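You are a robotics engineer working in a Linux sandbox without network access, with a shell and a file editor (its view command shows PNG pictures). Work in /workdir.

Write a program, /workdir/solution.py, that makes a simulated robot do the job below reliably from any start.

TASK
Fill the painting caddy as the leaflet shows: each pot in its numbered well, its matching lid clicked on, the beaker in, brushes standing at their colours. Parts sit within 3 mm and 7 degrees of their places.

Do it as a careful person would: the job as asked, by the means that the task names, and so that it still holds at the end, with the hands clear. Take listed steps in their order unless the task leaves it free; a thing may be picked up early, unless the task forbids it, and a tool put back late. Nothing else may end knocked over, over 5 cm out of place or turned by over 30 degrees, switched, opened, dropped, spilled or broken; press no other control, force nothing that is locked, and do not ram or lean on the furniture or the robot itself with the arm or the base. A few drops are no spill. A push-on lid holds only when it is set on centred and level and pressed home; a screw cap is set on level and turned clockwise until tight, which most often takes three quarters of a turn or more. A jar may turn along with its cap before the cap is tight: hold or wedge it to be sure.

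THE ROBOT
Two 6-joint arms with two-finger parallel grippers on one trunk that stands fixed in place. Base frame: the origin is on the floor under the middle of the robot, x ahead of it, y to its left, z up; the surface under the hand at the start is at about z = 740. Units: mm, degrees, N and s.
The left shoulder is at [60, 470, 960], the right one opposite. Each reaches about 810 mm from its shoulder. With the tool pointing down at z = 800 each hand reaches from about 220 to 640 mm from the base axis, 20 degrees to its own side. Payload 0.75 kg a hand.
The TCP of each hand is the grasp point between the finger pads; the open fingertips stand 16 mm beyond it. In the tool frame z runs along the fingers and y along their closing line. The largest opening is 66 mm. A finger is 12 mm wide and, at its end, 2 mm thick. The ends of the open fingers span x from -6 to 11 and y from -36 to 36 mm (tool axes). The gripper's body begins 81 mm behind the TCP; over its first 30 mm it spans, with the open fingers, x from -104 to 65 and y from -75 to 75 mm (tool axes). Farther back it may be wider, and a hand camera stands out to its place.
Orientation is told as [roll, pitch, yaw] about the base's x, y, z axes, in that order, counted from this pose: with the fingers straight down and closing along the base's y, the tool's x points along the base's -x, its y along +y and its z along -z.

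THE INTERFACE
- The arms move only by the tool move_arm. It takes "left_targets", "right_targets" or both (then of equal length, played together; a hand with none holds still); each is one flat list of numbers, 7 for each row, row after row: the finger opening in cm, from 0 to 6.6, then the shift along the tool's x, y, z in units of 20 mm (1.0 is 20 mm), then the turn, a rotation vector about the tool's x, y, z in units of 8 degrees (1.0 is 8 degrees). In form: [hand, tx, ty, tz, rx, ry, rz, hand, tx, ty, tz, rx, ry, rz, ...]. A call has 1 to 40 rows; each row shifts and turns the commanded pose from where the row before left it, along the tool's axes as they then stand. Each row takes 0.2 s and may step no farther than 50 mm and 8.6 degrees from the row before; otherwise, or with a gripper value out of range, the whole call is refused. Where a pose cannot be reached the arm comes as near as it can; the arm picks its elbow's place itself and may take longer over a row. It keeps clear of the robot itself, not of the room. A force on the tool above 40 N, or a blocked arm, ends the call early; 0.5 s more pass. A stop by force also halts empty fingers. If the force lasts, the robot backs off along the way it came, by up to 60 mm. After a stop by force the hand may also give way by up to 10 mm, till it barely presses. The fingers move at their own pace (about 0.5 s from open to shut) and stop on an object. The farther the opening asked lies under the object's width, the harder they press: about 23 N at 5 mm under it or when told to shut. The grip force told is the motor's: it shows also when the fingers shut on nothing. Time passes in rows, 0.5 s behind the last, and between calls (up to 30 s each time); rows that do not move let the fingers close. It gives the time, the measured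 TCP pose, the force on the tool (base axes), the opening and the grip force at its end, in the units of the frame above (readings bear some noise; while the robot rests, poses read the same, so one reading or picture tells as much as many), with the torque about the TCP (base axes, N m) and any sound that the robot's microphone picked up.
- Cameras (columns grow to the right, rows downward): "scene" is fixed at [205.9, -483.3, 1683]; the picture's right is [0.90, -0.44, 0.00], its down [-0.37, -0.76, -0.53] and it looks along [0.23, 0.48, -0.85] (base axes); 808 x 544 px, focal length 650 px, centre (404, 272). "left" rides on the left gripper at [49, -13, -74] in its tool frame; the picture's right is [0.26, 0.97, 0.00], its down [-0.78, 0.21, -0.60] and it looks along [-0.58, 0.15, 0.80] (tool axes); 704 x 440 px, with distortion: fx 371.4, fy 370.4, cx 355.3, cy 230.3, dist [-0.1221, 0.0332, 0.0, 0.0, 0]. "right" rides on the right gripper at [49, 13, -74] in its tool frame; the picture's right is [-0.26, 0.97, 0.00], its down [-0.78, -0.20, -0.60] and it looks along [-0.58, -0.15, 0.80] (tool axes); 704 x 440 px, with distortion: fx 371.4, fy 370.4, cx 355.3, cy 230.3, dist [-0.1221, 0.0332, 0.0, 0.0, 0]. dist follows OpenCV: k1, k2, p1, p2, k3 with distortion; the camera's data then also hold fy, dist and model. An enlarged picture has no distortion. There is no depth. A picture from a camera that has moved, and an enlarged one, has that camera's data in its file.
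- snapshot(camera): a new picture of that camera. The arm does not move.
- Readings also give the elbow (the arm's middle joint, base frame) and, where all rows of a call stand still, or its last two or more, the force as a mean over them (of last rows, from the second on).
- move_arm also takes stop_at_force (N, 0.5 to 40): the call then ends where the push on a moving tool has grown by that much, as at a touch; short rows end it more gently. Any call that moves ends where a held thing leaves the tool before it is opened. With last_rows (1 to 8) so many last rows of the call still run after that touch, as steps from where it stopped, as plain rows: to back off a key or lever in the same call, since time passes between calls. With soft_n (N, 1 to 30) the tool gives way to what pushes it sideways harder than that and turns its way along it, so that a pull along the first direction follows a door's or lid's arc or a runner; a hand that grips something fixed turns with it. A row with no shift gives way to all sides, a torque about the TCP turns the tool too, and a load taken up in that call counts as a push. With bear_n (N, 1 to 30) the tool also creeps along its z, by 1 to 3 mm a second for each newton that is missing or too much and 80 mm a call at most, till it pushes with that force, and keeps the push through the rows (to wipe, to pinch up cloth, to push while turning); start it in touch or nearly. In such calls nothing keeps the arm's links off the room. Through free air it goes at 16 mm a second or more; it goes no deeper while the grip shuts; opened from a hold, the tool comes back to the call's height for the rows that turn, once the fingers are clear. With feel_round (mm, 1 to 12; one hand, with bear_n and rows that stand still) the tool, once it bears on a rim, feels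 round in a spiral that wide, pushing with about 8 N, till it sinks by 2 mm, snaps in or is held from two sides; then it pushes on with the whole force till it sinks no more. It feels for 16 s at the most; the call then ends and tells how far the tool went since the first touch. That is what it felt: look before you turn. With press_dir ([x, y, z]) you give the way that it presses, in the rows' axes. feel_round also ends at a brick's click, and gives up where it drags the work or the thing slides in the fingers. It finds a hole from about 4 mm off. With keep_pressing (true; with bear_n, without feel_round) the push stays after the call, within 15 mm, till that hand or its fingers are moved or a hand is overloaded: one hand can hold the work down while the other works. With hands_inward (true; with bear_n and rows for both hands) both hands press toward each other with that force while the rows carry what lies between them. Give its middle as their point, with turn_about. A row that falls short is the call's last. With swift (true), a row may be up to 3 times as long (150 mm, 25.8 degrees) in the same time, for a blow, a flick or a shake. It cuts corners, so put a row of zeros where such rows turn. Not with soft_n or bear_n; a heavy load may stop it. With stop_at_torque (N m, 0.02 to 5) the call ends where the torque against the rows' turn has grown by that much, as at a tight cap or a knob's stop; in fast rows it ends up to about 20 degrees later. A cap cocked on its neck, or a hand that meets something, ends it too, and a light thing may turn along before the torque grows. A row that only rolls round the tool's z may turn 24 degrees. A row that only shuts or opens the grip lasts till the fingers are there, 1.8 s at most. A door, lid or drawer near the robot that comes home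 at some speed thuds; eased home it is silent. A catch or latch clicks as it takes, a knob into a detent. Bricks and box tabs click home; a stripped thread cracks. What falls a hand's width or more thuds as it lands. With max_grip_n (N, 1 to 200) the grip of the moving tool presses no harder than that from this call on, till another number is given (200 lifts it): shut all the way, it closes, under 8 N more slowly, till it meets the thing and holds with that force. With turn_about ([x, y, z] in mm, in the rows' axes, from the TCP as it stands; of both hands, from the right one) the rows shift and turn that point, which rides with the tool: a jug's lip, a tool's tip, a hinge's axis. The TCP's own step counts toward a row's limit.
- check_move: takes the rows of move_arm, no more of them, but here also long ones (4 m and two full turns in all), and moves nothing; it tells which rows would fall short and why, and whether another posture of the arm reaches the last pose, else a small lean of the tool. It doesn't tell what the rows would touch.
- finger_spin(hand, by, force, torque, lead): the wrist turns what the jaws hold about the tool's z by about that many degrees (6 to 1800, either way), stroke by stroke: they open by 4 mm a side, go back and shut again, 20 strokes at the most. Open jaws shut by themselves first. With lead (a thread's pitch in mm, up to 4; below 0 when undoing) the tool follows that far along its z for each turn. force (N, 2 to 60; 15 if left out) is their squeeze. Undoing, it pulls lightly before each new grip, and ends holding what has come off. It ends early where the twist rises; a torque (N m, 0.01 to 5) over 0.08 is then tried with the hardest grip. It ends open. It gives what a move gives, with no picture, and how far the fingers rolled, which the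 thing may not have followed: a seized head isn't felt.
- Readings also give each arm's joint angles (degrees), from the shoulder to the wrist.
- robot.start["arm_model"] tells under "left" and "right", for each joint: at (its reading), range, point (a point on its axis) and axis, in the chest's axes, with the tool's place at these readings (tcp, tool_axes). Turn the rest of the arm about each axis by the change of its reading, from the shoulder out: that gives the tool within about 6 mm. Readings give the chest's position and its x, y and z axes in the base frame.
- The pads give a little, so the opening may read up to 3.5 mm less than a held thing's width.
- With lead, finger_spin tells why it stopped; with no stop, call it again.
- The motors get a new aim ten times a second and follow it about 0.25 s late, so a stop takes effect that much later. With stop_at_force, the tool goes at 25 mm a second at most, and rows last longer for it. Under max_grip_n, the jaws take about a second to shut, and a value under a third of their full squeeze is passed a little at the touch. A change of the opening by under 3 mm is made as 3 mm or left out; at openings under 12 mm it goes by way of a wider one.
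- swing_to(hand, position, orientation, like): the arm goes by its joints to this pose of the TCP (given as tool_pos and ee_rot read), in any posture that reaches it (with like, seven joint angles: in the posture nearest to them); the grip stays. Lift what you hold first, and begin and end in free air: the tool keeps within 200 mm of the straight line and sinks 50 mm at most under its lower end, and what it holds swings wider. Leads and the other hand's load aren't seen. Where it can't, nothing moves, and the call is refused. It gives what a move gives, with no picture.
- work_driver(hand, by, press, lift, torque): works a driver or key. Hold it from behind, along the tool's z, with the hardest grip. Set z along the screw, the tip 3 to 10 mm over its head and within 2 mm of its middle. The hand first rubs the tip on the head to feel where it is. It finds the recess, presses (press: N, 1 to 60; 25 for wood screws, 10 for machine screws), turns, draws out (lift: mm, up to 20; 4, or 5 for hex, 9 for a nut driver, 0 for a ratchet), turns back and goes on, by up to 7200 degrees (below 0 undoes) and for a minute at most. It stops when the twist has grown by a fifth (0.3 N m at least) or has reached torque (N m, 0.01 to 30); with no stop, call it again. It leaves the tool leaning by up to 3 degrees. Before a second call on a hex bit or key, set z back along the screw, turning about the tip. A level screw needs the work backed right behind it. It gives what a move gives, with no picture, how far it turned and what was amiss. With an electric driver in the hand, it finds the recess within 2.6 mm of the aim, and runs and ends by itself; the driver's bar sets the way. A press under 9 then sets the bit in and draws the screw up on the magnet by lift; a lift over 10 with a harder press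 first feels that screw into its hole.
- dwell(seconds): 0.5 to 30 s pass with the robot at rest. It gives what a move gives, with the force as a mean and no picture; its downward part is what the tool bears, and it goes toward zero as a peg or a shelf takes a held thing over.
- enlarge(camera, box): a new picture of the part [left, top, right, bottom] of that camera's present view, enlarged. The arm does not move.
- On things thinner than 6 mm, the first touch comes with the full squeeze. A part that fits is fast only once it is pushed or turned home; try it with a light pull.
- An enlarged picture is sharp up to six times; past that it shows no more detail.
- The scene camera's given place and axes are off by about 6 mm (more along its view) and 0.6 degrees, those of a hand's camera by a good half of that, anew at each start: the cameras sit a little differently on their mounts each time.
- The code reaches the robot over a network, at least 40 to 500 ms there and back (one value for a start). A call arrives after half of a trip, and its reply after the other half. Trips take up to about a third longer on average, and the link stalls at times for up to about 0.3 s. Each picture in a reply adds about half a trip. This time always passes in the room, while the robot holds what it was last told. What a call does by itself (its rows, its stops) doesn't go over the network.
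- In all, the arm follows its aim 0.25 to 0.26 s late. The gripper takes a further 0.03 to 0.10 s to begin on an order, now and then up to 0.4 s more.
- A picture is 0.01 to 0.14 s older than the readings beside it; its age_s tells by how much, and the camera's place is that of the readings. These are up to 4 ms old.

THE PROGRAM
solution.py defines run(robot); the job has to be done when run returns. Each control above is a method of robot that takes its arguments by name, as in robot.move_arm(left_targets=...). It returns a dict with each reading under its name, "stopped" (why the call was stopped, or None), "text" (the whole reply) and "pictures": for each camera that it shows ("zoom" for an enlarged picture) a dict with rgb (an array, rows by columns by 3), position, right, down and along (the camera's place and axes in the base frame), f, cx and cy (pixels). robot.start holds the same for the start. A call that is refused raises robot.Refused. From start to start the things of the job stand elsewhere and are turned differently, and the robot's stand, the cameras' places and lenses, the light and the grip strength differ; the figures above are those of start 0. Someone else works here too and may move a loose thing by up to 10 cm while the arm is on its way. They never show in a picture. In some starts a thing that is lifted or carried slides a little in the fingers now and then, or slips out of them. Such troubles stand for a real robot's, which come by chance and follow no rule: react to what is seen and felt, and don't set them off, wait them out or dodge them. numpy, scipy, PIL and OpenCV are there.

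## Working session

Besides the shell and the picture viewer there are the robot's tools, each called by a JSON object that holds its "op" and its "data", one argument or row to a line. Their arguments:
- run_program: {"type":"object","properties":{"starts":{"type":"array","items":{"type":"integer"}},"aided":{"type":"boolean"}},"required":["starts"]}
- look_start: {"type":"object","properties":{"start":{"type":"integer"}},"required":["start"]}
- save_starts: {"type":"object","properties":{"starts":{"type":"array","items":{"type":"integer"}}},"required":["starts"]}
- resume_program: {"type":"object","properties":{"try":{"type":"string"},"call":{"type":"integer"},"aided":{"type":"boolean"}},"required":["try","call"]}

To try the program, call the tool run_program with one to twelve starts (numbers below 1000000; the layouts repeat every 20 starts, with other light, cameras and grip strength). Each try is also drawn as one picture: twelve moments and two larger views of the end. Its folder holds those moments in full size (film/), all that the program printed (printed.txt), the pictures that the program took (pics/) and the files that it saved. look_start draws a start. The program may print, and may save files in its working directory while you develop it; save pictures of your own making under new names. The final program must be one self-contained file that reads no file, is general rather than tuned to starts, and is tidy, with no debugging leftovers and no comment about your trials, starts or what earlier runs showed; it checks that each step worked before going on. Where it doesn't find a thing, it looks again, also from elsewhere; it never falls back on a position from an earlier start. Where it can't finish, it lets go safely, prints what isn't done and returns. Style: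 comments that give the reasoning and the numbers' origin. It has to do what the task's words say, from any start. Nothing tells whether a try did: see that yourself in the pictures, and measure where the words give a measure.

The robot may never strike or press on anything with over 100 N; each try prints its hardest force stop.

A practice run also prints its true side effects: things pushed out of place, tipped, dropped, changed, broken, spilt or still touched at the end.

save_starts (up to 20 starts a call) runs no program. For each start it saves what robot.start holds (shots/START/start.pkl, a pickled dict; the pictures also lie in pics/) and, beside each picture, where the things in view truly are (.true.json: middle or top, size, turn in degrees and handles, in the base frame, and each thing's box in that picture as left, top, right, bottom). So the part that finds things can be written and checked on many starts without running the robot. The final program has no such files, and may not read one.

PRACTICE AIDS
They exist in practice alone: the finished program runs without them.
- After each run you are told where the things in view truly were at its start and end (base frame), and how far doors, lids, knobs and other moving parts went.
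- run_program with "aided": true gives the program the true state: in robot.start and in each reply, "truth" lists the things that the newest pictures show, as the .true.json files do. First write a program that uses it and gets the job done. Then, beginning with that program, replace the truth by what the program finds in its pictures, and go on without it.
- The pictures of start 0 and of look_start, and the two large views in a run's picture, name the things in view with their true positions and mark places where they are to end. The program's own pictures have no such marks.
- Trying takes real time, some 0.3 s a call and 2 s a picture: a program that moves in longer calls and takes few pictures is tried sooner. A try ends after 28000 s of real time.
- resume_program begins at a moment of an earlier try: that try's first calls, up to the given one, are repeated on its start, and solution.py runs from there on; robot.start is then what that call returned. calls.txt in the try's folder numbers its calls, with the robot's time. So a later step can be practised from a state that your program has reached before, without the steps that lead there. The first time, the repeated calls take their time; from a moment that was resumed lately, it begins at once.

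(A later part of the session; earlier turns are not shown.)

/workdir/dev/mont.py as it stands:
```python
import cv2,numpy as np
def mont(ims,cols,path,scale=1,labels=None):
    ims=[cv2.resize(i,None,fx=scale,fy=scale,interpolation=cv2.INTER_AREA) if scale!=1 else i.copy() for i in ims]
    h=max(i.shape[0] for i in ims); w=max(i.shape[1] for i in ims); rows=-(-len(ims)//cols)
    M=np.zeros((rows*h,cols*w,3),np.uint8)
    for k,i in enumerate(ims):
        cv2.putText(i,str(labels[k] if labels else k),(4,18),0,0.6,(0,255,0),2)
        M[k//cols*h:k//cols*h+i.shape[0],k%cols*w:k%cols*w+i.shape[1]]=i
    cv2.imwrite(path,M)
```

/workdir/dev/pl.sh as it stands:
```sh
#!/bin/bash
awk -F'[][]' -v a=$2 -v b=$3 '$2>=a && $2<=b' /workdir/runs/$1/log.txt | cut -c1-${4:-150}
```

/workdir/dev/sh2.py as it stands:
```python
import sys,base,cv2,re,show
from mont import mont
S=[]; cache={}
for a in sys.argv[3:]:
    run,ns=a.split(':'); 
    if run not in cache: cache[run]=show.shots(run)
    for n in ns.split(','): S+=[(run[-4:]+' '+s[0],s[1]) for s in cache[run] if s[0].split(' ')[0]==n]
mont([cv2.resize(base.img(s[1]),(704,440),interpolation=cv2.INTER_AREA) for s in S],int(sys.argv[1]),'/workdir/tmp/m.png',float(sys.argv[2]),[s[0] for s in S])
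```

```bash
cd /workdir; cat src/90_job.py
```

```text
# ---------------------------------------------------------------- the job

HANDHOLD = vec(150, -30, 26)        # in the wall between the beaker's well and the caddy's end
WALL = PLATE[0] - BEAKER_WELL[0] - BEAKER_WELL_RADIUS
MAX_SHIFT = 42.0                    # the caddy has to end within 50 mm of where it stood


def towed(caddy, step):
    """Where the caddy goes when its handhold is drawn by a short step: it trails and turns. The 163 mm are
    the measured radius at which the table's friction acts on it."""
    lever = cross(UP, caddy.R @ HANDHOLD) / 163
    shift = np.linalg.solve(np.eye(3) + np.outer(lever, lever), step)
    return Pose(caddy.p + shift, rz(lever @ shift / 163 / DEG) @ caddy.R)


class Job(Handler):

    def __init__(self, robot):
        super().__init__(robot)
        self.caddy_home = None      # where the caddy stood before the robot drew it

    # ---- bringing the caddy within reach

    def overreach(self, caddy):
        """How far the worst of the empty places lies beyond easy reach."""
        def beyond(thing):
            arm = self.right if thing.shape is BRUSH else self.left
            return norm((caddy.out(thing.place) - arm.shoulder)[:2]) - EASY_REACH[thing.shape]

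        return max(beyond(thing) for thing in self.things if not thing.placed)

    def plan_tow(self, home):
        """The caddy's poses along the straight pull that helps most; none if no pull is worth while."""
        best = (self.overreach(self.caddy) - 3, [])
        for direction in (180, 165, 195, 150, 210, 135):
            path = [self.caddy]
            while len(path) < 22 and self.overreach(path[-1]) > 0:
                pose = towed(path[-1], 4 * rz(direction)[:, 0])
                if norm(pose.p - home.p) > MAX_SHIFT or abs(pose.minus(home)[5]) > 20:
                    break
                path.append(pose)
            cost = max(0, self.overreach(path[-1])) + 0.05 * len(path)
            if cost < best[0]:
                best = (cost, path[1:])
        return best[1]

    def handhold(self, caddy):
        """The right arm's posture with a finger on either side of the wall, and the point between them."""
        arm, point = self.right, vec(3, 0, 10)
        for lean in range(9, 48, 3):
            R = caddy.R @ rz(90) @ ry(180 - lean)
            q = arm.joints(Pose(caddy.out(HANDHOLD) - R @ point, R))
            if arm.spare(q) > 3:
                return q, point
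        raise Trouble("the caddy is out of reach")

    def bring_caddy_near(self):
        """Draw the caddy a little toward the robot if its far places are out of easy reach."""
        arm = self.right
        for _ in range(4):
            path = self.plan_tow(self.caddy_home) if self.overreach(self.caddy) > 7 and not self.beaker.placed else []
            if not path:
                return
            log("tow", self.overreach(self.caddy), len(path), path[-1].minus(self.caddy_home))  #D
            self.clear_way(path)
            q, point = self.handhold(self.caddy)
            tool = arm.tool(q)
            self.travel(arm, arm.solve(q, tool.shifted(-60 * tool.axis)), WALL + 18)
            seen = self.caddy_in(self.look(arm))
            if not seen:
                self.keep_track_of_caddy(arm)
                continue
            q, point = self.handhold(seen)
            self.close_in(arm, q, point, 13)
            arm.follow(arm.sweep(arm.q, q, 8), touching=True)
            self.shut_on(arm, q, point, WALL + 3)       # the well's side is hollow, so it grips wider
            # No more than 44 mm at a time, so that it cannot go too far even if it does not turn.
            path, held, postures = path[:11], self.caddy.inverse() * arm.tool(), [arm.q]
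            for pose in path:
                postures.append(arm.solve(postures[-1], pose * held, point))
            arm.follow(postures[1:], touching=True)
            arm.relax()
            arm.set_fingers(WALL + 18)
            self.draw_back(arm)
            self.refind_caddy(arm, path[-1])

    def keep_track_of_caddy(self, arm):
        """Find the caddy again. A shift by someone else does not count toward the robot's own pulls; if it
        has taken the caddy too far for what is left of them, the count begins anew."""
        was = self.caddy
        self.refind_caddy(arm, was)
        if norm(self.caddy.p - was.p) > 12:
            self.caddy_home = self.caddy_home.nudged(self.caddy.minus(was))
            if self.overreach([self.caddy, *self.plan_tow(self.caddy_home)][-1]) > 25:
                self.caddy_home = Pose(self.caddy.p, self.caddy_home.R)

    def clear_way(self, path):
        """Move aside what stands where the caddy or the hand that draws it will pass."""
        arm, boxes = self.right, [box for pose in path[::3] + path[-1:] for box in caddy_boxes(pose)[:1]]
        held = self.caddy.inverse() * arm.tool(self.handhold(self.caddy)[0])
        hand = np.vstack([(pose * held).out(hand_points(arm, WALL + 18)) for pose in [self.caddy] + path])
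        boxes.append((path[-1], vec(120, -130, 0), vec(200, 0, 30)))
        for thing in self.loose():
            if thing.pose and thing.shape is not BRUSH:
                if (Room([], boxes[:-1]).gap(thing.pose.out(body_points(thing.shape)), table=False) < 14
                        or Room([(thing.pose.p, thing.shape.radius, thing.shape.height)], []).gap(hand) < 5):
                    self.relay(thing, boxes)

    # ---- into the caddy

    def line_up_round(self, thing, q, clear):
        """Bring the held thing over its place; give where its foot belongs as the hand's camera shows it."""
        arm = self.left
        # From this height the camera sees the place beyond the thing.
        self.travel(arm, self.upright_at(arm, q, self.caddy.out(thing.place) + (clear + 28) * UP), step=32)
        view = self.look(arm)
        self.see_hold(arm, view)
        caddy = self.caddy_in(view)
        if thing.shape is LID:
            # The pot has some play in its well.
            pot = self.pots[self.lids.index(thing)]
            expected = Pose((caddy or self.caddy).out(pot.place))
            fit = POT.fit([view], expected, (1.5, 1.5, 0.4, 0.3, 0.3, 0.01), 1.5 if caddy else 2.5,
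                          self.cylinders([pot]), WELL_DEPTH + 1)
            log("  pot", fit.agree, fit.visible, fit.pose.p - expected.p)  #D
            if fit.share > 0.55 and fit.agree > 15:
                return fit.pose.out(thing.place - pot.place)
        return caddy.out(thing.place) if caddy else None

    def line_up_brush(self, brush, q, clear):
        """Bring the held brush over its hole; give where its foot belongs by the right arm's readings. The
        right camera sees neither its end nor the hole, so the left one measures both, from two sides."""
        arm, place = self.right, self.caddy.out(brush.place)
        self.travel(arm, self.upright_at(arm, q, place + (clear + 58) * UP), step=32)      # over the beaker's rim
        self.see_hold(arm, self.look(arm))
        for _ in range(3):
            arm.follow(arm.sweep(arm.q, self.upright_at(arm, q, place + (clear + 12) * UP), 12))
            views = [self.watch(place + (clear + 10) * UP, swings) for swings in ((-40, -30, -20, -10), (20, 10, 0))]
            if not all(views):
                return None
            seen, tool = self.measure_brush(views), arm.tool()
            tilt = angle_between(seen.axis, UP)
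            arm.hold = tool.inverse() * pivoted(tool * arm.hold, tool, aligning((tool * arm.hold).axis, seen.axis))
            if tilt < 3:
                return place - (seen.p - tool.out(arm.hold.p))
        raise Trouble(f"the {brush} does not stay upright in the fingers")

    def measure_brush(self, views):
        """The held brush's pose in the left camera's pictures. The readings may be 10 mm off here, and a
        fit finds a thin thing only from 3 mm."""
        arm, covers, steps = self.right, self.cylinders(), (-9, -4.5, 0, 4.5, 9)
        tool, best = arm.tool(), None
        for tip in (0, 6, -6, 12, -12):
            pose = pivoted(tool * arm.hold, tool, turn(tip * tool.R[:, 1]))
            for shifts in (itertools.product(steps, steps, (0,)), np.outer((-6, -3, 0, 3, 6), UP)):
                fit = max((BRUSH.fit(views, pose.shifted(vec(*shift)), (4, 4, 4, 1.5, 1.5, 0.01), 2.5, covers)
                           for shift in shifts), key=lambda f: f.agree)
                pose = fit.pose
            if not best or fit.agree > best.agree:
                best = fit
            if best.share > 0.72:
                break
        log("  brush", best.agree, best.visible, best.pose.minus(tool * arm.hold), tip)  #D
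        if best.share < 0.6:
            raise Trouble(f"the {arm.held} is not to be seen over its hole")
        return best.pose

    def watch(self, end, swings):
        """A picture of the held brush's end by the left camera, as steep as can be and with nothing before
        it; its pose is corrected by the caddy in it. None if the caddy is not where it was."""
        arm, room, covers = self.left, self.room(), self.cylinders()
        other = self.right.tool().out(hand_points(self.right, self.right.width))
        room.cylinders += [(p, 25, 25) for p in other[::2]] + [(end, BRUSH.radius, BRUSH.height)]
        ways, sought = [], np.array([end, end - 10 * UP])
        for swing, lean, distance in itertools.product(swings, range(20, 61, 10), (200, 250, 300)):
            q = arm.posture(end, lean, arm.mount.out(unit(vec(0, -0.25, 1)) * distance), swing)
            if arm.spare(q) > 2 and room.gap_along(arm, [q], hand_points(arm, OPEN)) > 20:
                hidden = any(behind_cylinder(sought, arm.eye(q).p, foot, radius + 7, height + 3).any()
                             for foot, radius, height in covers)
                ways.append((100 * hidden + lean - abs(swing) + distance / 20 + 3 * shakiness(q), q))
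        if not ways:
            raise Trouble("no view of the brush's end is within reach")
        self.travel(arm, min(ways, key=lambda way: way[0])[1], OPEN, beside=True)
        view = self.look(arm)
        view.hide(other[:48], margin=5)
        view.hide(other[48:], margin=5)
        caddy = self.caddy_in(view)
        if caddy:
            view.pose = self.caddy * caddy.inverse() * view.pose
            return view
        return None

    def put_in(self, thing, grip):
        """Line the held thing up with its place and push it home."""
        arm, q = grip.arm, grip.there
        depth = {LID: 8.0, BRUSH: HOLE_DEPTH}.get(thing.shape, WELL_DEPTH)      # from the first touch to home
        for _ in range(4):
            place = (self.line_up_brush if thing.shape is BRUSH else self.line_up_round)(thing, q, depth)
            if place is None:
                self.keep_track_of_caddy(self.left)
                continue
            ready = self.upright_at(arm, q, place + (depth + 3) * UP)
            arm.follow(arm.sweep(arm.q, ready, 10))
            arm.settle(ready, arm.hold.p, within=0.7, tries=8, weight=(1, 1, 0.5))
            log("  ready", arm.tool(ready).out(arm.hold.p) - arm.tool().out(arm.hold.p))  #D
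            if self.push_home(arm, ready, place, depth):
                self.let_go(arm)
                thing.pose, thing.clicked = None, arm.clicked
                self.draw_back(arm)
                if thing.shape is LID and not thing.clicked:
                    raise Trouble(f"the {thing} has not clicked on")
                return
            arm.follow(arm.sweep(arm.q, self.upright_at(arm, ready, place + (depth + 8) * UP), 5), touching=True)
        raise Trouble(f"the {thing} does not go in")

    def push_home(self, arm, q, place, depth):
        """First lightly, for a thing that sits on the rim stays high and must not be forced."""
        home = self.upright_at(arm, q, place)
        if arm.held.shape is LID:
            return self.press_lid(arm, home)
        entered = self.upright_at(arm, q, place + (depth - 7) * UP)
        high = self.push_down(arm, entered, 1)
        if 3.5 < high < 6.3:
            high = self.push_down(arm, entered, 5)      # it is on the chamfer, which can guide it in
        if high > 3.5 or self.push_down(arm, home, 3) > 3:
            return False
        # It would have gone down just as well if the caddy had been taken from under it.
        return arm.held.shape is BRUSH or self.caddy_is_there(arm)

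    def press_lid(self, arm, home):
        """Press the lid on; tell whether to let go of it. It rests 1.5 mm above home and snaps on at about
        14 N, to which the joints' friction adds. Fingers that have slid down it would lift the pot."""
        if self.push_down(arm, home, 3) > 4.5:
            return False
        try:
            return any(self.push_down(arm, home, force) < -5 or arm.clicked for force in (16, 22, 28, 33))
        except Trouble:     # stopped by force: they have slid down to the plate
            return True

    def caddy_is_there(self, arm):
        view = self.look(arm)
        view.hide((arm.tool() * arm.hold).out(body_points(arm.held.shape)), margin=6)
        fit = self.match_caddy(view)
        return fit.visible < 25 or fit.share > 0.5

    def shows(self, view, thing):
        """Whether the picture shows the thing in its place, within the task's 3 mm and 7 degrees."""
        caddy = self.caddy_in(view)
        if not caddy:
            return False
        sunk = {LID: 0.0, BRUSH: HOLE_DEPTH + 1}.get(thing.shape, WELL_DEPTH + 1)
        expected = Pose(caddy.out(thing.place))
        play = 4 if thing.shape is BRUSH else 1.5       # a brush leans in its hole by up to 2.5 degrees
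        fit = thing.shape.fit([view], expected, (2, 2, 2, 3, 3, 0.01), play, self.cylinders([thing]), sunk)
        # It is measured where it shows; too deep it cannot be.
        off = fit.pose.out(sunk * UP) - expected.out(sunk * UP)
        log("  check", thing, fit.agree, fit.visible, np.r_[off, fit.pose.minus(expected)[3:]], colour_of(view, thing.shape, fit.pose))  #D
        return (fit.share > 0.55 and fit.agree > 20 and norm(off * (1, 1, off[2] > 0)) < 3
                and angle_between(fit.pose.axis, UP) < 7
                and colour_of(view, thing.shape, fit.pose) in (thing.colour, None))

    def stands_in_place(self, thing, from_here=False):
        """Look whether a thing is in its place; a poor picture is followed by others."""
        thing.placed = True     # so that the hand keeps clear of it
        top = self.caddy.out(thing.place + min(thing.shape.height, 70) * UP)
        thing.placed = (from_here and self.shows(self.look(self.left), thing)) or any(
            self.shows(self.look_at(self.left, top, distance, lean, swing=swing), thing)
            for distance, lean, swing in ((200, 20, 0), (230, 30, -25), (260, 10, 20)))
        return thing.placed

    def fit_in(self, thing):
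        log("=====", thing)  #D
        if not thing.pose:
            self.keep_track_of_caddy(self.left)
            # It may have gone into its place before a step failed; but a lid that has fallen there is not on.
            if (thing.shape is not LID or thing.clicked) and self.stands_in_place(thing):
                return
            if thing.clicked:
                raise Trouble(f"the {thing} has clicked on but is not to be seen in its place")
            self.find(thing, thing.lost_at)
        self.bring_caddy_near()
        self.put_in(thing, self.fetch_brush(thing) if thing.shape is BRUSH else self.fetch_round(thing))
        if not self.stands_in_place(thing, thing.shape is not BRUSH):
            raise Trouble(f"the {thing} is not in its place")

    # ---- the whole of it

    def put_aside(self, arm):
        """Put the held thing on a free part of the table."""
        thing = arm.held
        arm.shift((HOLE_DEPTH + 6 if thing.shape is BRUSH else WELL_DEPTH + 6) * UP, arm.hold.p, 5)
        if thing.shape is BRUSH:
            lean = 90 - angle_between(UP, arm.hold.axis)
            for pose in self.free_beds(thing):
                q = self.over_brush(pose, lean, pinch(lean, BRUSH.radius - 1.7))
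                if arm.spare(q) > 2:
                    self.lay_down(q)
                    return self.draw_back(arm)
        else:
            lean, room = bearing(-arm.hold.axis[[2, 0]]), self.room()
            for spot in self.free_spots(thing, on_table(arm.tool().p)):
                q = self.approach(arm, thing.shape, spot, lean, fingertip(lean), room, 6)
                if q is not None:
                    return self.set_down(arm, q, spot)
        raise Trouble(f"there is no room to put the {thing} down")

    def touch_down(self, arm):
        """Lower the hand by feel, 4 mm at a time, till what it holds rests on something."""
        while arm.tool().p[2] > TABLE + 20:
            if self.push_down(arm, arm.line(arm.q, -4 * UP)[-1], 2) > 2.5:
                return

    def recover(self, put_down):
        """After a step that has failed: put down what is still held, and draw the hands back."""
        for arm in self.arms:
            if arm in self.parked and not arm.held:
                continue
            self.parked.discard(arm)
            arm.relax()
            if arm.held and put_down and not arm.has_dropped():
                put_down(arm)
                if not arm.held:
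                    continue
                arm.relax()
            thing, arm.held = arm.held, None
            arm.set_fingers(min(OPEN, max(arm.opening, arm.width + 13)))
            if thing:
                thing.pose, thing.lies_at, thing.lost_at = None, BRUSH.radius, arm.tool().p
            self.draw_back(arm)

    def persist(self, step, *arguments):
        """Do a step, and try it afresh when it fails; tell whether it has worked."""
        for _ in range(4):
            try:
                step(*arguments)
                return True
            except (Trouble, self.robot.Refused) as trouble:
                log("TROUBLE", trouble)  #D
                print(f"A step has not worked: {trouble}.")
                self.make_safe()
                if isinstance(trouble, Lost):
                    break
        return False

    def make_safe(self):
        """Empty the hands. What cannot be put aside is set down where it is, and at the last just let go of."""
        for put_down in (self.put_aside, self.put_aside, self.touch_down, None):
            try:
                return self.recover(put_down)
            except (Trouble, self.robot.Refused) as trouble:
                log("TROUBLE in recovery", trouble)  #D
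                print(f"The hands are not yet empty and clear: {trouble}.")

    def inspect(self):
        """Look over the whole of the caddy again; a pot is checked by its lid."""
        self.keep_track_of_caddy(self.left)
        things = [thing for thing in self.things if thing.placed]
        things = [thing for thing in things if thing.shape is not POT or not self.lids[self.pots.index(thing)].placed]
        for x in (-100, 0, 110):
            view = self.look_at(self.left, self.caddy.out((x, 10, PLATE[2] + 20)), 250, 20)
            things = [thing for thing in things if not self.shows(view, thing)]
        for thing in things:
            self.stands_in_place(thing)

    def fill_caddy(self):
        if not self.persist(self.calibrate):
            return
        self.caddy_home = self.caddy
        self.persist(self.read_dots)
        self.persist(self.survey)
        dump(self, "survey")  #D
        for _ in range(2):
            # What fails gets a second turn before the next of the leaflet's stages begins.
            for thing in 2 * self.pots + 2 * self.lids + 2 * [self.beaker] + 2 * self.brushes:
                if not thing.placed and (thing.shape is not LID or self.pots[self.lids.index(thing)].placed):
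                    self.persist(self.fit_in, thing)
                    dump(self, str(thing).replace(" ", "_"))  #D
            self.persist(self.inspect)
            if not self.loose():
                return


def run(robot):
    job = Job(robot)
    job.fill_caddy()
    for arm in job.arms:
        job.persist(job.park, arm)
    missing = [str(thing) for thing in job.things if not thing.placed]
    log("DONE" if not missing else "NOT DONE", missing)  #D
    print("Not in place: " + ", ".join(missing) + "." if missing else "The caddy is filled.")
```

```bash
cd /workdir/dev; python3 sh2.py 3 0.62 036_start3030:158,167,257,278,300
```

```text
(no output)
```

View /workdir/tmp/m.png

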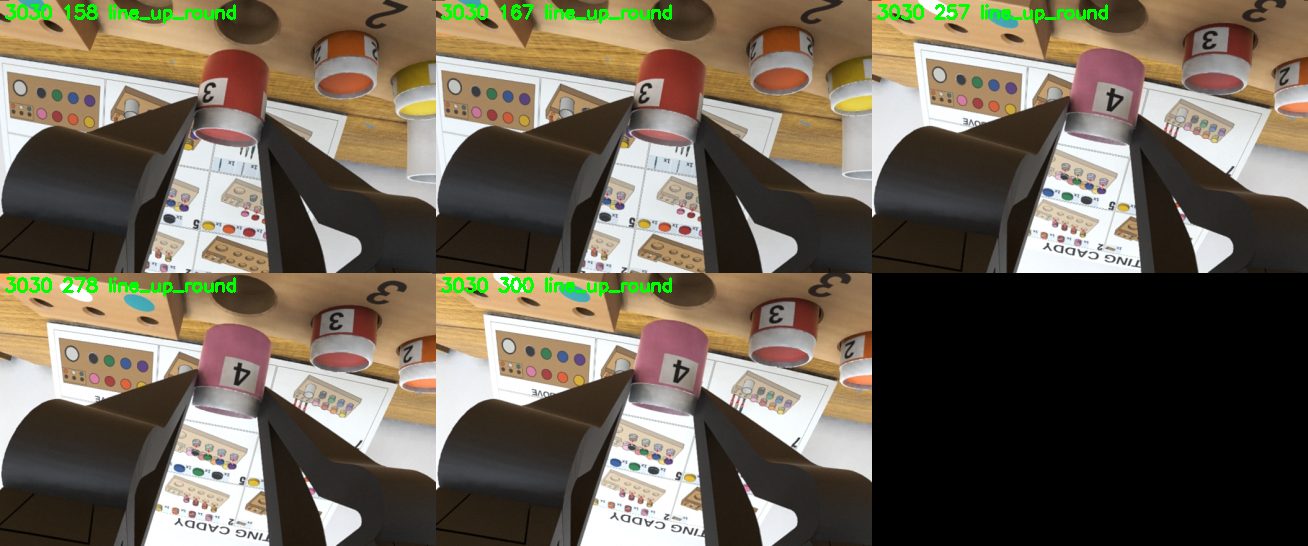

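```bash
cd /workdir/dev; bash pl.sh 036_start3030 140 330 170; cat t23.py
```

```text
[143]   caddy_in 105 111 [-0.76  0.36 -0.47  0.03 -0.16  0.17]
[143]   check orange pot 74 76 [-0.41  0.42  0.32 -0.12 -0.36  0.  ] orange
[143] DUMP orange_pot
[143] ===== red pot
[146]   hover 97 106 [-0.94 -0.21  0.82] red
[146] fetch red pot [  6.29  33.26 111.97   0.    -5.23  -0.  ] [-35.32  58.52  54.81  23.82  30.33 -35.24]
[149]   close 98 106 [-0.04  0.25 -0.19  0.02 -0.13  0.  ]
[153]   shut [ 0.85 -0.92 -0.23] 30.6
[158]   hold 67 86 -3 -16 [ 0.13 -0.29  0.29 -0.6  -0.14 -0.  ] 30.6
[158]   caddy_in 97 101 [-0.45  0.53 -0.24  0.05 -0.05  0.15]
[162]   ready [ 0.42 -0.36 -0.19]
[163]   pushed 1 [ 0.91 -0.71  5.7 ] [-16.   10.5   7.5] 30.6 False
[164]   pushed 5 [ 1.22 -0.94  5.3 ] [-6.1  2.9 14.3] 30.6 False
[167]   hold 63 86 -3 -16 [-1.16  0.36  0.14  0.77  2.02 -0.  ] 30.6
[167]   caddy_in 95 99 [-0.51  0.34 -0.6   0.01 -0.05  0.14]
[170]   ready [0.33 0.04 1.  ]
[171]   pushed 1 [ 2.21 -0.6   7.12] [-13.7   8.3   8.8] 30.6 False
[174]   hold 59 86 -3 -16 [-0.83  0.35  0.21  0.76  1.23 -0.  ] 30.6
[174]   caddy_in 90 96 [-0.75  0.56 -0.56  0.03  0.02  0.08]
[180]   ready [ 0.19  0.26 -0.83]
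[181]   pushed 1 [ 2.28 -1.3   6.8 ] [-16.   10.6   8.6] 30.6 False
[184]   hold 58 90 -3 -16 [-2.05  1.    0.21  2.09  4.42  0.  ] 30.6
[184]   caddy_in 89 95 [-1.55  1.   -2.13  0.11  0.15  0.12]
[187]   ready [ 0.   -0.34  0.59]
[189]   pushed 1 [ 3.54 -1.7   8.99] [-10.36   8.47  10.93] 30.6 False
[191] TROUBLE the red pot does not go in
[197]   hold 53 91 -3 -16 [-1.64  0.93  0.24  1.91  2.46  0.  ] 30.6
[199]   pushed 1.5 [-0.64 -0.55  0.61] [0.6 1.8 5.6] 30.6 False
[202] ===== red pot
[205]   hover 91 106 [-0.55 -1.14  0.27] red
[205] fetch red pot [-33.62  34.31 109.8    0.    -4.11  -0.  ] [-35.32  58.52  54.81  23.82  30.33 -35.24]
[208]   close 94 105 [-0.05 -0.04 -0.28 -0.08 -0.1  -0.  ]
[212]   shut [0.07 0.04 0.31] 30.6
[217]   hold 64 86 -3 -16 [-0.29 -0.2   0.13 -0.59 -0.02  0.  ] 30.6
[217]   caddy_in 80 85 [-0.35  0.42 -0.73  0.02  0.01  0.16]
[224]   ready [-0.01 -0.51 -0.31]
[225]   pushed 1 [ 1.39 -0.91  6.43] [-14.5   9.    7.7] 30.6 False
[228]   hold 66 86 -3 -16 [-0.7   0.28  0.12  0.46  1.08 -0.  ] 30.6
[228]   caddy_in 88 92 [-0.92  0.64 -1.16  0.06  0.03  0.13]
[235]   ready [-0.02 -0.07 -1.1 ]
[236]   pushed 1 [-1.25  0.17 -2.4 ] [-11.3   8.    3.1] 30.6 False
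[237]   pushed 3 [-0.03 -0.35  1.03] [-9.2  7.2  8.1] 30.6 False
[238]   caddy_in 71 85 [-0.21  0.71 -0.74  0.   -0.08  0.2 ]
[242]   caddy_in 148 155 [-0.71  0.55 -0.48  0.07 -0.03  0.23]
[242]   check red pot 73 76 [ 0.56 -0.66  0.13 -0.2  -0.38 -0.  ] red
[242] DUMP red_pot
[242] ===== pink pot
[245]   hover 87 108 [-0.46  0.91  0.19] None
[245] fetch pink pot [-33.25  30.13 130.98   0.   -31.11  -0.  ] [-40.36  60.05  57.06  46.18  20.51 -56.97]
[247]   close 88 106 [-0.72  0.48 -0.31 -0.07 -0.07 -0.  ]
[253]   shut [-0.98 -0.58  0.24] 30.4
[257]   hold 49 91 -3 -16 [-0.67  0.15 -0.04  0.11 -1.19 -0.  ] 30.4
[257] TROUBLE the pink pot is not in the fingers as it should be
[262]   hold 76 88 0 0 [-0.42  0.37 -0.41 -0.14 -0.46 -0.  ] 30.4
[264]   pushed 1.5 [-0.25  0.91 -0.17] [-5.7  4.8  4.4] 30.4 False
[267] ===== pink pot
[269]   hover 91 106 [-0.29 -0.08  0.13] None
[269] fetch pink pot [-41.36  38.78 108.05   0.   -16.83  -0.  ] [-40.36  60.05  57.06  46.18  20.51 -56.97]
[271]   close 94 107 [ 0.3   0.25 -0.15 -0.04 -0.   -0.  ]
[274]   shut [ 0.49 -0.65  0.63] 30.6
[278]   hold 49 91 -3 -16 [-0.39 -0.2  -1.72  0.46  4.79  0.  ] 30.6
[278] TROUBLE the pink pot is not in the fingers as it should be
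[283]   hold 72 90 -3 -16 [-0.18  0.08 -0.33 -0.01 -0.4  -0.  ] 30.6
[285]   pushed 1.5 [-0.29 -1.11  0.07] [-5.7  3.8  5. ] 30.6 False
[288] ===== pink pot
[290]   hover 90 106 [-0.19 -0.56  0.38] None
[290] fetch pink pot [-41.51  38.91 107.64   0.   -16.55  -0.  ] [-40.36  60.05  57.06  46.18  20.51 -56.97]
[292]   close 91 106 [ 0.4  -0.26 -0.46  0.03  0.04  0.  ]
[296]   shut [-1.14 -0.4  -0.5 ] 30.6
[300]   hold 54 90 -3 -16 [ 0.32 -0.25 -0.57  0.02 -0.62  0.  ] 30.6
[300]   caddy_in 119 137 [-0.63  0.68 -0.31  0.2   0.32  0.09]
[304]   ready [0.2  0.13 0.62]
[305]   pushed 1 [ 0.54 -0.24  5.46] [-3.7  1.8  9.2] 30.6 False
[306]   pushed 5 [ 0.12 -0.37  3.  ] [-3.5  2.2  3.2] 30.6 False
[307]   pushed 3 [-0.1  -0.21  0.53] [-7.7  5.7  7.7] 30.6 False
[308]   caddy_in 66 115 [-0.8   0.72 -0.8   0.05  0.11  0.27]
[312]   caddy_in 117 155 [-0.58  0.29 -0.74  0.06 -0.03  0.17]
[312]   check pink pot 55 77 [-0.84  0.28  0.75  0.04 -1.34 -0.  ] pink
[312] DUMP pink_pot
[312] ===== purple pot
[314]   hover 98 102 [-0.82  0.8   0.74] purple
[314] fetch purple pot [ -0.2    9.02 150.44  -0.     0.54   0.  ] [-23.76  47.18  70.32   0.    42.5    0.  ]
[317]   close 100 104 [-0.22  0.01  0.1  -0.05 -0.05 -0.  ]
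[321]   shut [ 0.79 -0.45 -0.35] 30.6
[326]   hold 75 83 0 0 [ 0.74 -0.37 -0.57 -0.5  -0.55 -0.  ] 30.6
[326]   caddy_in 99 100 [-0.36  0.29 -0.24  0.02 -0.04  0.19]
from t2 import *
import sys,dbg
from mont import mont
run=sys.argv[1]; S={int(t.split()[0]):(p,n) for t,p,n in show.shots(run) if t}
J=dbg.restore('../runs/%s/%s.job'%(run,sys.argv[3]),None); ims=[];L=[]
for k in map(int,sys.argv[2].split(',')):
    p,n=S[k]; v=mk(p,n); c=n['caddy']; J.caddy=c; o=caddy_outline(J.cylinders())
    f0=J.match_caddy(v)
    f=max((fit_edges([v],c.shifted(vec(*s)),o,(2,2,1,.3,.3,.4),(10,7,5,3,2)) for s in itertools.product(range(-8,9,4),range(-8,9,4),(0,))),key=lambda f:f.agree)
    print(k,f0.agree,f0.visible,f.agree,f.visible,f.pose.minus(c))
    im=cv2.resize(base.img(p),None,fx=2,fy=2,interpolation=cv2.INTER_CUBIC)
    for pose,col in((c,(0,255,0)),(f.pose,(255,0,0))):
        for q in v.project(o(pose,v)[0]): cv2.circle(im,(int((q[0]*2+.5)*8),int((q[1]*2+.5)*8)),12,col,-1,cv2.LINE_AA,3)
    ims.append(im[:520,200:]); L.append(str(k))
mont(ims,1,'/workdir/tmp/m.png',1.0,L)
```

```bash
cd /workdir; cat src/30_camera.py; sed -n 1,140p src/50_things.py; cat dev/t2.py dev/show.py
```

```text
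# ---------------------------------------------------------------- pictures

FINGER_COLOUR = vec(1.11, 1, 0.915)     # the black fingers' red, green and blue, as most cameras show them


def finger_corners(width, side, back):
    """A finger's section `back` mm behind its tip. It is a wedge, as measured in the hand's pictures."""
    x = (-1.0 - 0.352 * back, 8.8 + 0.203 * back)
    y = (width / 2 + 0.096 * back, width / 2 + 2.2 + 0.425 * back)
    return np.array([[a, side * b, 16 - back] for a in x for b in y])


class View:
    """One picture, with the pose of its camera in the base frame."""

    def __init__(self, picture, pose):
        self.pose = pose
        self.rgb = cv2.GaussianBlur(np.asarray(picture["rgb"], np.float32), (0, 0), 0.8)
        self.focal = vec(picture["f"], picture.get("fy", picture["f"]))
        self.centre = vec(picture["cx"], picture["cy"])
        self.k = np.asarray(picture.get("dist", (0, 0)), float)[:2]
        self.hidden = np.zeros(self.rgb.shape[:2], np.uint8)
        self.gain = np.ones(3)

    def project(self, points, pose=None):
        c = (pose or self.pose).into(points)
        xy = np.clip(c[..., :2] / np.maximum(c[..., 2:], 1.0), -3, 3)
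        r2 = (xy ** 2).sum(-1, keepdims=True)
        return self.centre + self.focal * xy * (1 + self.k[0] * r2 + self.k[1] * r2 ** 2)

    def sample(self, pixels, image=None, outside=None):
        pixels = np.asarray(pixels, np.float32)
        grid = pixels if pixels.ndim == 3 else pixels.reshape(1, -1, 2)
        mode = cv2.BORDER_REPLICATE if outside is None else cv2.BORDER_CONSTANT
        values = cv2.remap(self.rgb if image is None else image, grid, None, cv2.INTER_LINEAR,
                           borderMode=mode, borderValue=outside or 0)
        return values if pixels.ndim == 3 else values[0]

    def clear(self, pixels):
        """Whether the pixels lie in the picture and are not covered by the hand."""
        return self.sample(pixels, self.hidden, outside=255) == 0

    def colours(self, points):
        """The colours at those of the points that are in sight, and which these are."""
        if not len(points):
            return np.zeros((0, 3)), np.zeros(0, bool)
        pixels = self.project(points)
        shown = self.clear(pixels)
        return np.minimum(self.sample(pixels)[shown] * self.gain, 255), shown

    def hide(self, points, pose=None, margin=3):
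        """Cover the hull of some points."""
        hull = cv2.convexHull(np.round(self.project(points, pose)).astype(np.int32))
        cv2.fillConvexPoly(self.hidden, hull, 255)
        cv2.polylines(self.hidden, [hull], True, 255, 2 * margin)

    def hide_fingers(self, mount, width):
        for side in (1, -1):
            for back in range(0, 70, 10):
                self.hide(np.vstack([finger_corners(width, side, b) for b in (back, back + 10)]), mount)
            # From 50 mm behind the tip the finger widens into its root.
            root = [(x, side * (width / 2 + y), z) for x in (-22, 23) for y in (4, 42) for z in (-37, -62)]
            self.hide(np.array(root, float), mount)

    def balance(self, casts):
        """Take the camera's cast out of the colours that are read. The fingers show it, as they never burn
        out; `casts` gathers it from picture to picture. No channel is lowered, so a burnt one stays so."""
        fingers = self.rgb[cv2.erode(self.hidden, np.ones((41, 41))) > 0]
        casts.append(unit(np.median(fingers[::5], 0) / FINGER_COLOUR))
        cast = np.median(casts, 0)
        self.gain = cast.max() / cast

    def plan(self, centre, half, step, pose=None):
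        """The picture as seen from above on the level plane through `centre`: colours, what is
        visible, and the point at each cell."""
        x, y = (np.arange(-h, h + step / 2, step) for h in half)
        points = centre + np.stack(np.broadcast_arrays(x[:, None], y[None, :], 0.0), -1)
        pixels = self.project(points, pose)
        ahead = (pose or self.pose).into(points)[..., 2] > 20
        return self.sample(pixels), self.clear(pixels) & ahead, points


def brightness(rgb):
    return rgb @ np.float32([0.3, 0.5, 0.2])


def darker(profiles):
    """Edge strength where the picture darkens along the profiles, as a share of its brightness."""
    light = brightness(profiles)
    return -2 * np.gradient(light, axis=1) / (light.mean(1, keepdims=True) + 12)


def paler(profiles):
    """Edge strength where the picture turns white along the profiles: its weakest channel rises."""
    return 2 * np.gradient(profiles.min(2), axis=1) / (profiles.max(2).mean(1, keepdims=True) + 12)


def changing(profiles):
    """Edge strength for any change of colour."""
    return 1.3 * np.linalg.norm(np.gradient(profiles, axis=1), axis=2) / (profiles.max(2).mean(1, keepdims=True) + 12)


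def find_edges(view, pixels, normals, reach, strength):
    """The best edge within `reach` pixels along each normal: found or not, and its pixel."""
    s = np.arange(-reach - 0.5, reach + 0.75, 0.5)
    along = pixels[:, None] + s[None, :, None] * normals[:, None]
    edge = strength(view.sample(along))
    peak = (edge[:, 1:-1] >= edge[:, :-2]) & (edge[:, 1:-1] >= edge[:, 2:])
    score = edge[:, 1:-1] * peak * view.clear(along)[:, 1:-1] * np.exp(-0.5 * (s[1:-1] / reach) ** 2)
    k, i = score.argmax(1) + 1, np.arange(len(pixels))
    a, b, c = edge[i, k - 1], edge[i, k], edge[i, k + 1]
    offset = s[k] + 0.25 * np.clip((a - c) / np.minimum(a - 2 * b + c, -1e-6), -2, 2)
    return score.max(1) > 0.02, pixels + offset[:, None] * normals


class Fit:
    """A pose fitted to edges: how many of the model's visible points agree, and the information matrix."""

    def __init__(self, pose, agree, visible, information):
        self.pose, self.agree, self.visible, self.information = pose, agree, visible, information
        self.share = agree / max(visible, 1)


def fit_edges(views, pose, outline, spread, reaches, prior=None):
    """Fit a body's pose to its edges in the views.

    outline(pose, view) gives edge points and tangents in the base frame and the kind of edge to look
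    for; seen from the camera, the body's inside is left of the tangent. `spread` is how far the pose is
    expected to be from `prior` (shift and turn along the base axes)."""
    prior, hold = prior or pose, np.diag(1 / np.asarray(spread, float) ** 2)
    agree, visible, information = 0, 0, np.zeros((6, 6))
    for reach in reaches:
        matches, visible = [], 0
        for view in views:
            points, tangents, strength = outline(pose, view)
            pixels = view.project(points)
            normals = unit(view.project(points + 0.1 * tangents) - pixels)[:, ::-1] * (1, -1)
            shown = view.clear(pixels) & (view.pose.into(points)[:, 2] > 15)
            # Where both sides are burnt out to white, no edge can show.
            shown &= np.min([view.sample(pixels + s * normals).min(1) for s in (-2.5, 0, 2.5)], 0) < 232
            found, at = find_edges(view, pixels, normals, reach, strength)
            visible += int(shown.sum())
            found &= shown
            matches.append((view, pose.into(points[found]), at[found], normals[found]))
        if sum(len(m[1]) for m in matches) < 8:
            return Fit(pose, 0, visible, np.zeros((6, 6)))
        for _ in range(3):
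            misses, slopes = [], []
            for view, body, at, normals in matches:
                points = pose.out(body)
                pixels = view.project(points)
                slope = np.stack([((view.project(points + 0.01 * e) - pixels) * normals).sum(1) * 100
                                  for e in np.eye(3)], 1)
                misses.append(((at - pixels) * normals).sum(1))
                slopes.append(np.c_[slope, cross(points - pose.p, slope) * DEG])
            miss, J = np.concatenate(misses), np.vstack(slopes)
            # Edges are found to about 0.3 pixel, but neighbours share their errors: count each as 1.
            weight = 1 / (1 + (miss / max(0.5, reach / 4)) ** 2)
            information = (J.T * weight) @ J
            pose = pose.nudged(np.linalg.solve(information + hold, J.T @ (weight * miss) + hold @ prior.minus(pose)))
        agree = int((abs(miss) < 1.0).sum())
    return Fit(pose, agree, visible, information)


def finger_outline(width):
    """The three edges of each finger that stand out against the background, in the tool frame."""
    points, tangents = [], []
    for side in (1, -1):
        tip, mid, far = (finger_corners(width, side, back) for back in (0, 22, 40))
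        for a, b, n in ((mid[3], tip[3], 12), (tip[2], tip[0], 6), (tip[0], far[0], 12)):
            points.append(a + np.linspace(0.12, 0.88, n)[:, None] * (b - a))
            tangents.append(np.tile(unit(b - a) * side, (n, 1)))
    points, tangents = np.vstack(points), np.vstack(tangents)
    return lambda pose, view: (pose.out(points), tangents @ pose.R.T, darker)



# ---------------------------------------------------------------- the things

# The leaflet's colours for wells 1 to 8, and for the brush holes from the left.
PAINTS = ("yellow", "orange", "red", "pink", "purple", "blue", "green", "black")
HANDLES = ("teal", "white", "orange")
# Each paint's range of hues, to halfway between the measured ones, and its least saturation: orange and
# yellow must be told from the wood, whose saturation is 0.3 to 0.55.
HUES = {"red": (-12, 12, 0.3), "orange": (12, 32, 0.5), "yellow": (32, 80, 0.36), "green": (110, 175, 0.3),
        "blue": (195, 242, 0.3), "purple": (242, 288, 0.3), "pink": (288, 348, 0.2)}
NEAR, FAR, RIM = (0.12, 1), (-1, -0.35), (-0.15, 1)     # how a wall must face the camera to show an edge


class Shape:
    """A round thing, its foot at the origin.

    rings: radius, height, where the edge shows, and +1 if it is white within, -1 if without, else 0.
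    side:  radius and height at both ends of the wall, and +1 if it is white.
    mouth: the radius of the circle by which its top is found.
    patch: radius and height of a ring on which its colour is read."""

    def __init__(self, name, radius, height, mouth, patch, rings, side):
        self.name, self.radius, self.height, self.mouth, self.patch = name, radius, height, mouth, patch
        self.rings, self.side = rings, side

    def outline(self, covers=(), sunk=0.0):
        """The outline for fit_edges, less what lies under the height `sunk` or behind the `covers`."""
        def outline(pose, view):
            eye, parts = pose.into(view.pose.p), []
            out = ring(48)
            for radius, z, (low, high), white in self.rings:
                points = radius * out + z * UP
                facing = (unit(eye - points) * out).sum(1)
                shown = (facing > low) & (facing < high)
                parts.append((points[shown], cross(UP, out[shown]) * (white or 1), white))
            r0, z0, r1, z1, white = self.side
            touch = (r0 + (r1 - r0) * (eye[2] - z0) / (z1 - z0)) / max(norm(eye[:2]), 1)
            for sign in (1, -1) if touch < 0.4 else ():
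                out = rz(bearing(eye) + sign * math.degrees(math.acos(touch)))[:, 0]
                a, b = r0 * out + z0 * UP, r1 * out + z1 * UP
                t = (np.arange(z0 + 1.5, z1 - 1, 2.5)[:, None] - z0) / (z1 - z0)
                parts.append((a + t * (b - a), np.tile(unit(b - a) * sign, (len(t), 1)), white))
            points, tangents = (np.vstack([part[i] for part in parts]) for i in (0, 1))
            white = np.concatenate([np.full(len(part[0]), part[2] != 0) for part in parts])
            shown = points[:, 2] >= sunk
            points = pose.out(points)
            for foot, radius, height in covers:
                shown &= ~behind_cylinder(points, view.pose.p, foot, radius + 1, height + 1)
            white = white[shown, None]
            return points[shown], tangents[shown] @ pose.R.T, lambda p: np.where(white, paler(p), changing(p))
        return outline

    def fit(self, views, pose, spread, off, covers=(), sunk=0.0):
        """Fit its pose, which may be `off` mm from `pose`."""
        scale = views[0].focal[0] / norm(pose.out((0, 0, self.height / 2)) - views[0].pose.p)
        reaches = [max(2, round(off * scale * share)) for share in (1, 0.7, 0.45, 0.3, 0.2)] + [2]
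        return fit_edges(views, pose, self.outline(covers, sunk), spread, reaches)

    def search(self, view, pose, spread):
        """Fit it where it may be 10 mm to any side of `pose`. The readings can be that far off with the
        wrist nearly straight. Along a brush the edges tell little, so there the search goes only across."""
        best = None
        for shift in (vec(0, 0, 0), *4 * ring(6), *8 * ring(12)):
            fit = self.fit([view], pose.shifted(shift - (shift @ pose.axis) * pose.axis), spread, 2.5)
            if not best or fit.agree > best.agree:
                best = fit
            if best.share > 0.8:
                break
        return best


# Sizes measured in enlarged pictures. A pot has a coloured body, a white neck and paint 3 mm under its rim.
POT = Shape("pot", 16, 36, 14.0, (5, 34),
            [(14.55, 36, FAR, 1), (13.7, 36, RIM, -1), (16, 28, (-0.1, 1), 1), (16, 1.3, NEAR, 0)], (16, 2, 16, 27, 0))
LID = Shape("lid", 18, 11, 17.8, (11, 11),
            [(17.75, 10.6, (-1, 0), 0), (18.05, 10.2, (0, 1), 0), (18.05, 0, NEAR, 0)], (18.05, 0, 18.05, 10, 0))
BEAKER = Shape("beaker", 26, 70, 25.2, (12, 70),
               [(26, 70, (-1, -0.05), 1), (24, 70, NEAR, -1), (23.5, 0.5, NEAR, 1)], (23.5, 0, 26, 70, 1))


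def edge_votes(view, centre, half, step, faint):
    """The edges on the level plane through `centre`, whatever the colours: for each cell a complex number
    with twice the angle of the edge's normal. Its size nears 1 for contrasts well over `faint`."""
    rgb, seen, cells = view.plan(centre, (half, half), step)
    logs = cv2.GaussianBlur(np.log(rgb + 15), (0, 0), 0.7)
    slope = np.gradient(logs, axis=0) + 1j * np.gradient(logs, axis=1)
    seen = cv2.erode(seen.astype(np.uint8), np.ones((3, 3))).astype(np.float32)
    return (slope ** 2).sum(2) / ((abs(slope) ** 2).sum(2) + faint ** 2) * seen, seen, cells


def offsets(reach, step):
    """The cells of a square pattern, as complex offsets from its middle."""
    n = np.arange(-math.ceil(reach / step), math.ceil(reach / step) + 1)
    return (n[:, None] + 1j * n) * step + 1e-9


def matched(image, pattern):
    return cv2.filter2D(image.astype(np.float32), -1, pattern, borderType=cv2.BORDER_CONSTANT)


def peaks(score, least):
    """The cells where a score is highest in its neighbourhood, best first."""
    found = np.argwhere((score > least) & (score >= cv2.dilate(score, np.ones((9, 9)))))
    return sorted(map(tuple, found), key=lambda cell: -score[cell])


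def circles(view, centre, half, radius):
    """Middles of circles of that radius, best first. The table's straight grain cancels out in them."""
    votes, seen, cells = edge_votes(view, centre, half, 1.5, 0.05)
    offset = offsets(radius + 3, 1.5)
    band = np.exp(-0.5 * (abs(offset) - radius) ** 2)
    band /= band.sum()
    pattern, shown = band * (offset / abs(offset)) ** 2, matched(seen, band)
    score = (matched(votes.real, pattern.real) + matched(votes.imag, pattern.imag)) / np.maximum(shown, 0.8)
    return [cells[cell] for cell in peaks(score * (shown > 0.6), 0.33)]


def hue_saturation_value(rgb):
    rgb = np.asarray(rgb, np.float32)
    return np.moveaxis(cv2.cvtColor(rgb.reshape(1, -1, 3), cv2.COLOR_RGB2HSV).reshape(rgb.shape), -1, 0)


def paint_of(rgb):
    """Which paint a colour is, or None. Light and glare change a paint's brightness but hardly its hue."""
    hue, saturation, value = hue_saturation_value(rgb)
    if saturation < 0.18 and value < 150:
        return "black"
    if saturation < 0.25:
        return "pink" if min(rgb[0], rgb[2]) > 248 else None        # only pink burns out to white
    for paint, (low, high, palest) in HUES.items():
        if (hue - low) % 360 < high - low and saturation > palest:
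            return paint
    return None


def handle_of(rgb):
    """Which handle's colour this is, or None."""
    hue, saturation, value = hue_saturation_value(rgb)
    if saturation < 0.2:
from sol import *
import base,show,glob,pickle,time
np.set_printoptions(precision=2,suppress=True,linewidth=200)
def mk(p,n):
    p=dict(p); p['rgb']=base.img(p)[...,::-1]; v=View(p,n['eye']); v.hide_fingers(n['mount'],n['width']); return v
if __name__=='__main__':
  out=[]
  for d in sorted(glob.glob('../runs/008_*')):
    run=d.split('/')[-1]; last=base.load(d)[-1][1]; T=last['T']; C=last['final']; c=T['painting caddy']; P=Pose((*c['centre'][:2],740),rz(c['yaw']))
    W={n:C.out(P.into(t['centre'])) for n,t in T.items()}; t0=time.time()
    for k,(t,p,n) in enumerate(show.shots(run)):
        if t in('cal','leaflet') and k not in(4,9): continue
        v=mk(p,n)
        for sh in(POT,LID,BEAKER):
            for sc,top in circles(v,vec(560,(330 if n['side']=='left' else -200),740+sh.height),330,sh.mouth)[:20]:
                if (abs(C.into(top)[:2])<(165,80)).all(): continue
                f=sh.fit(v,Pose(top-sh.height*UP),(4,4,1,.2,.2,.01),2.5)
                near=min(W,key=lambda m:norm((W[m]-f.pose.p)[:2])); e=(f.pose.p-W[near])[:2]
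                out.append(dict(run=run,k=k,tag=t,shape=sh.name,score=sc,agree=f.agree,vis=f.visible,near=near,e=e,p=f.pose.p,dist=norm(top-v.pose.p),elev=math.degrees(math.asin(unit(v.pose.p-top)[2])),
                    col=sh.colours(v,f.pose,*sh.patch),px=v.project(top),neck=sh.colours(v,f.pose,sh.radius-1,sh.height-4,(.15,1)),tab=np.median(v.rgb[v.hidden==0],0)))
    print(run,len(out),time.time()-t0)
  pickle.dump(out,open('../tmp/det.pkl','wb'))
import sys,base,cv2,re
from mont import mont
def shots(run):
    L=base.load('/workdir/runs/'+run); out=[]
    for i,(n,k,r) in enumerate(L):
        if n in('snapshot','enlarge'):
            note=L[i+1][1] if i+1<len(L) and L[i+1][0]=='note' else {}
            out.append((note.get('tag',''),list(r['pictures'].values())[0],note))
    return out
if __name__=='__main__':
    S=[s for s in shots(sys.argv[1]) if re.search(sys.argv[2],s[0])]
    if len(sys.argv)>5: S=eval('S['+sys.argv[5]+']')
    mont([cv2.resize(base.img(s[1]),(704,int(704*base.img(s[1]).shape[0]/base.img(s[1]).shape[1])),interpolation=cv2.INTER_AREA) for s in S],int(sys.argv[3]),'/workdir/tmp/m.png',float(sys.argv[4]),[s[0] for s in S])
```

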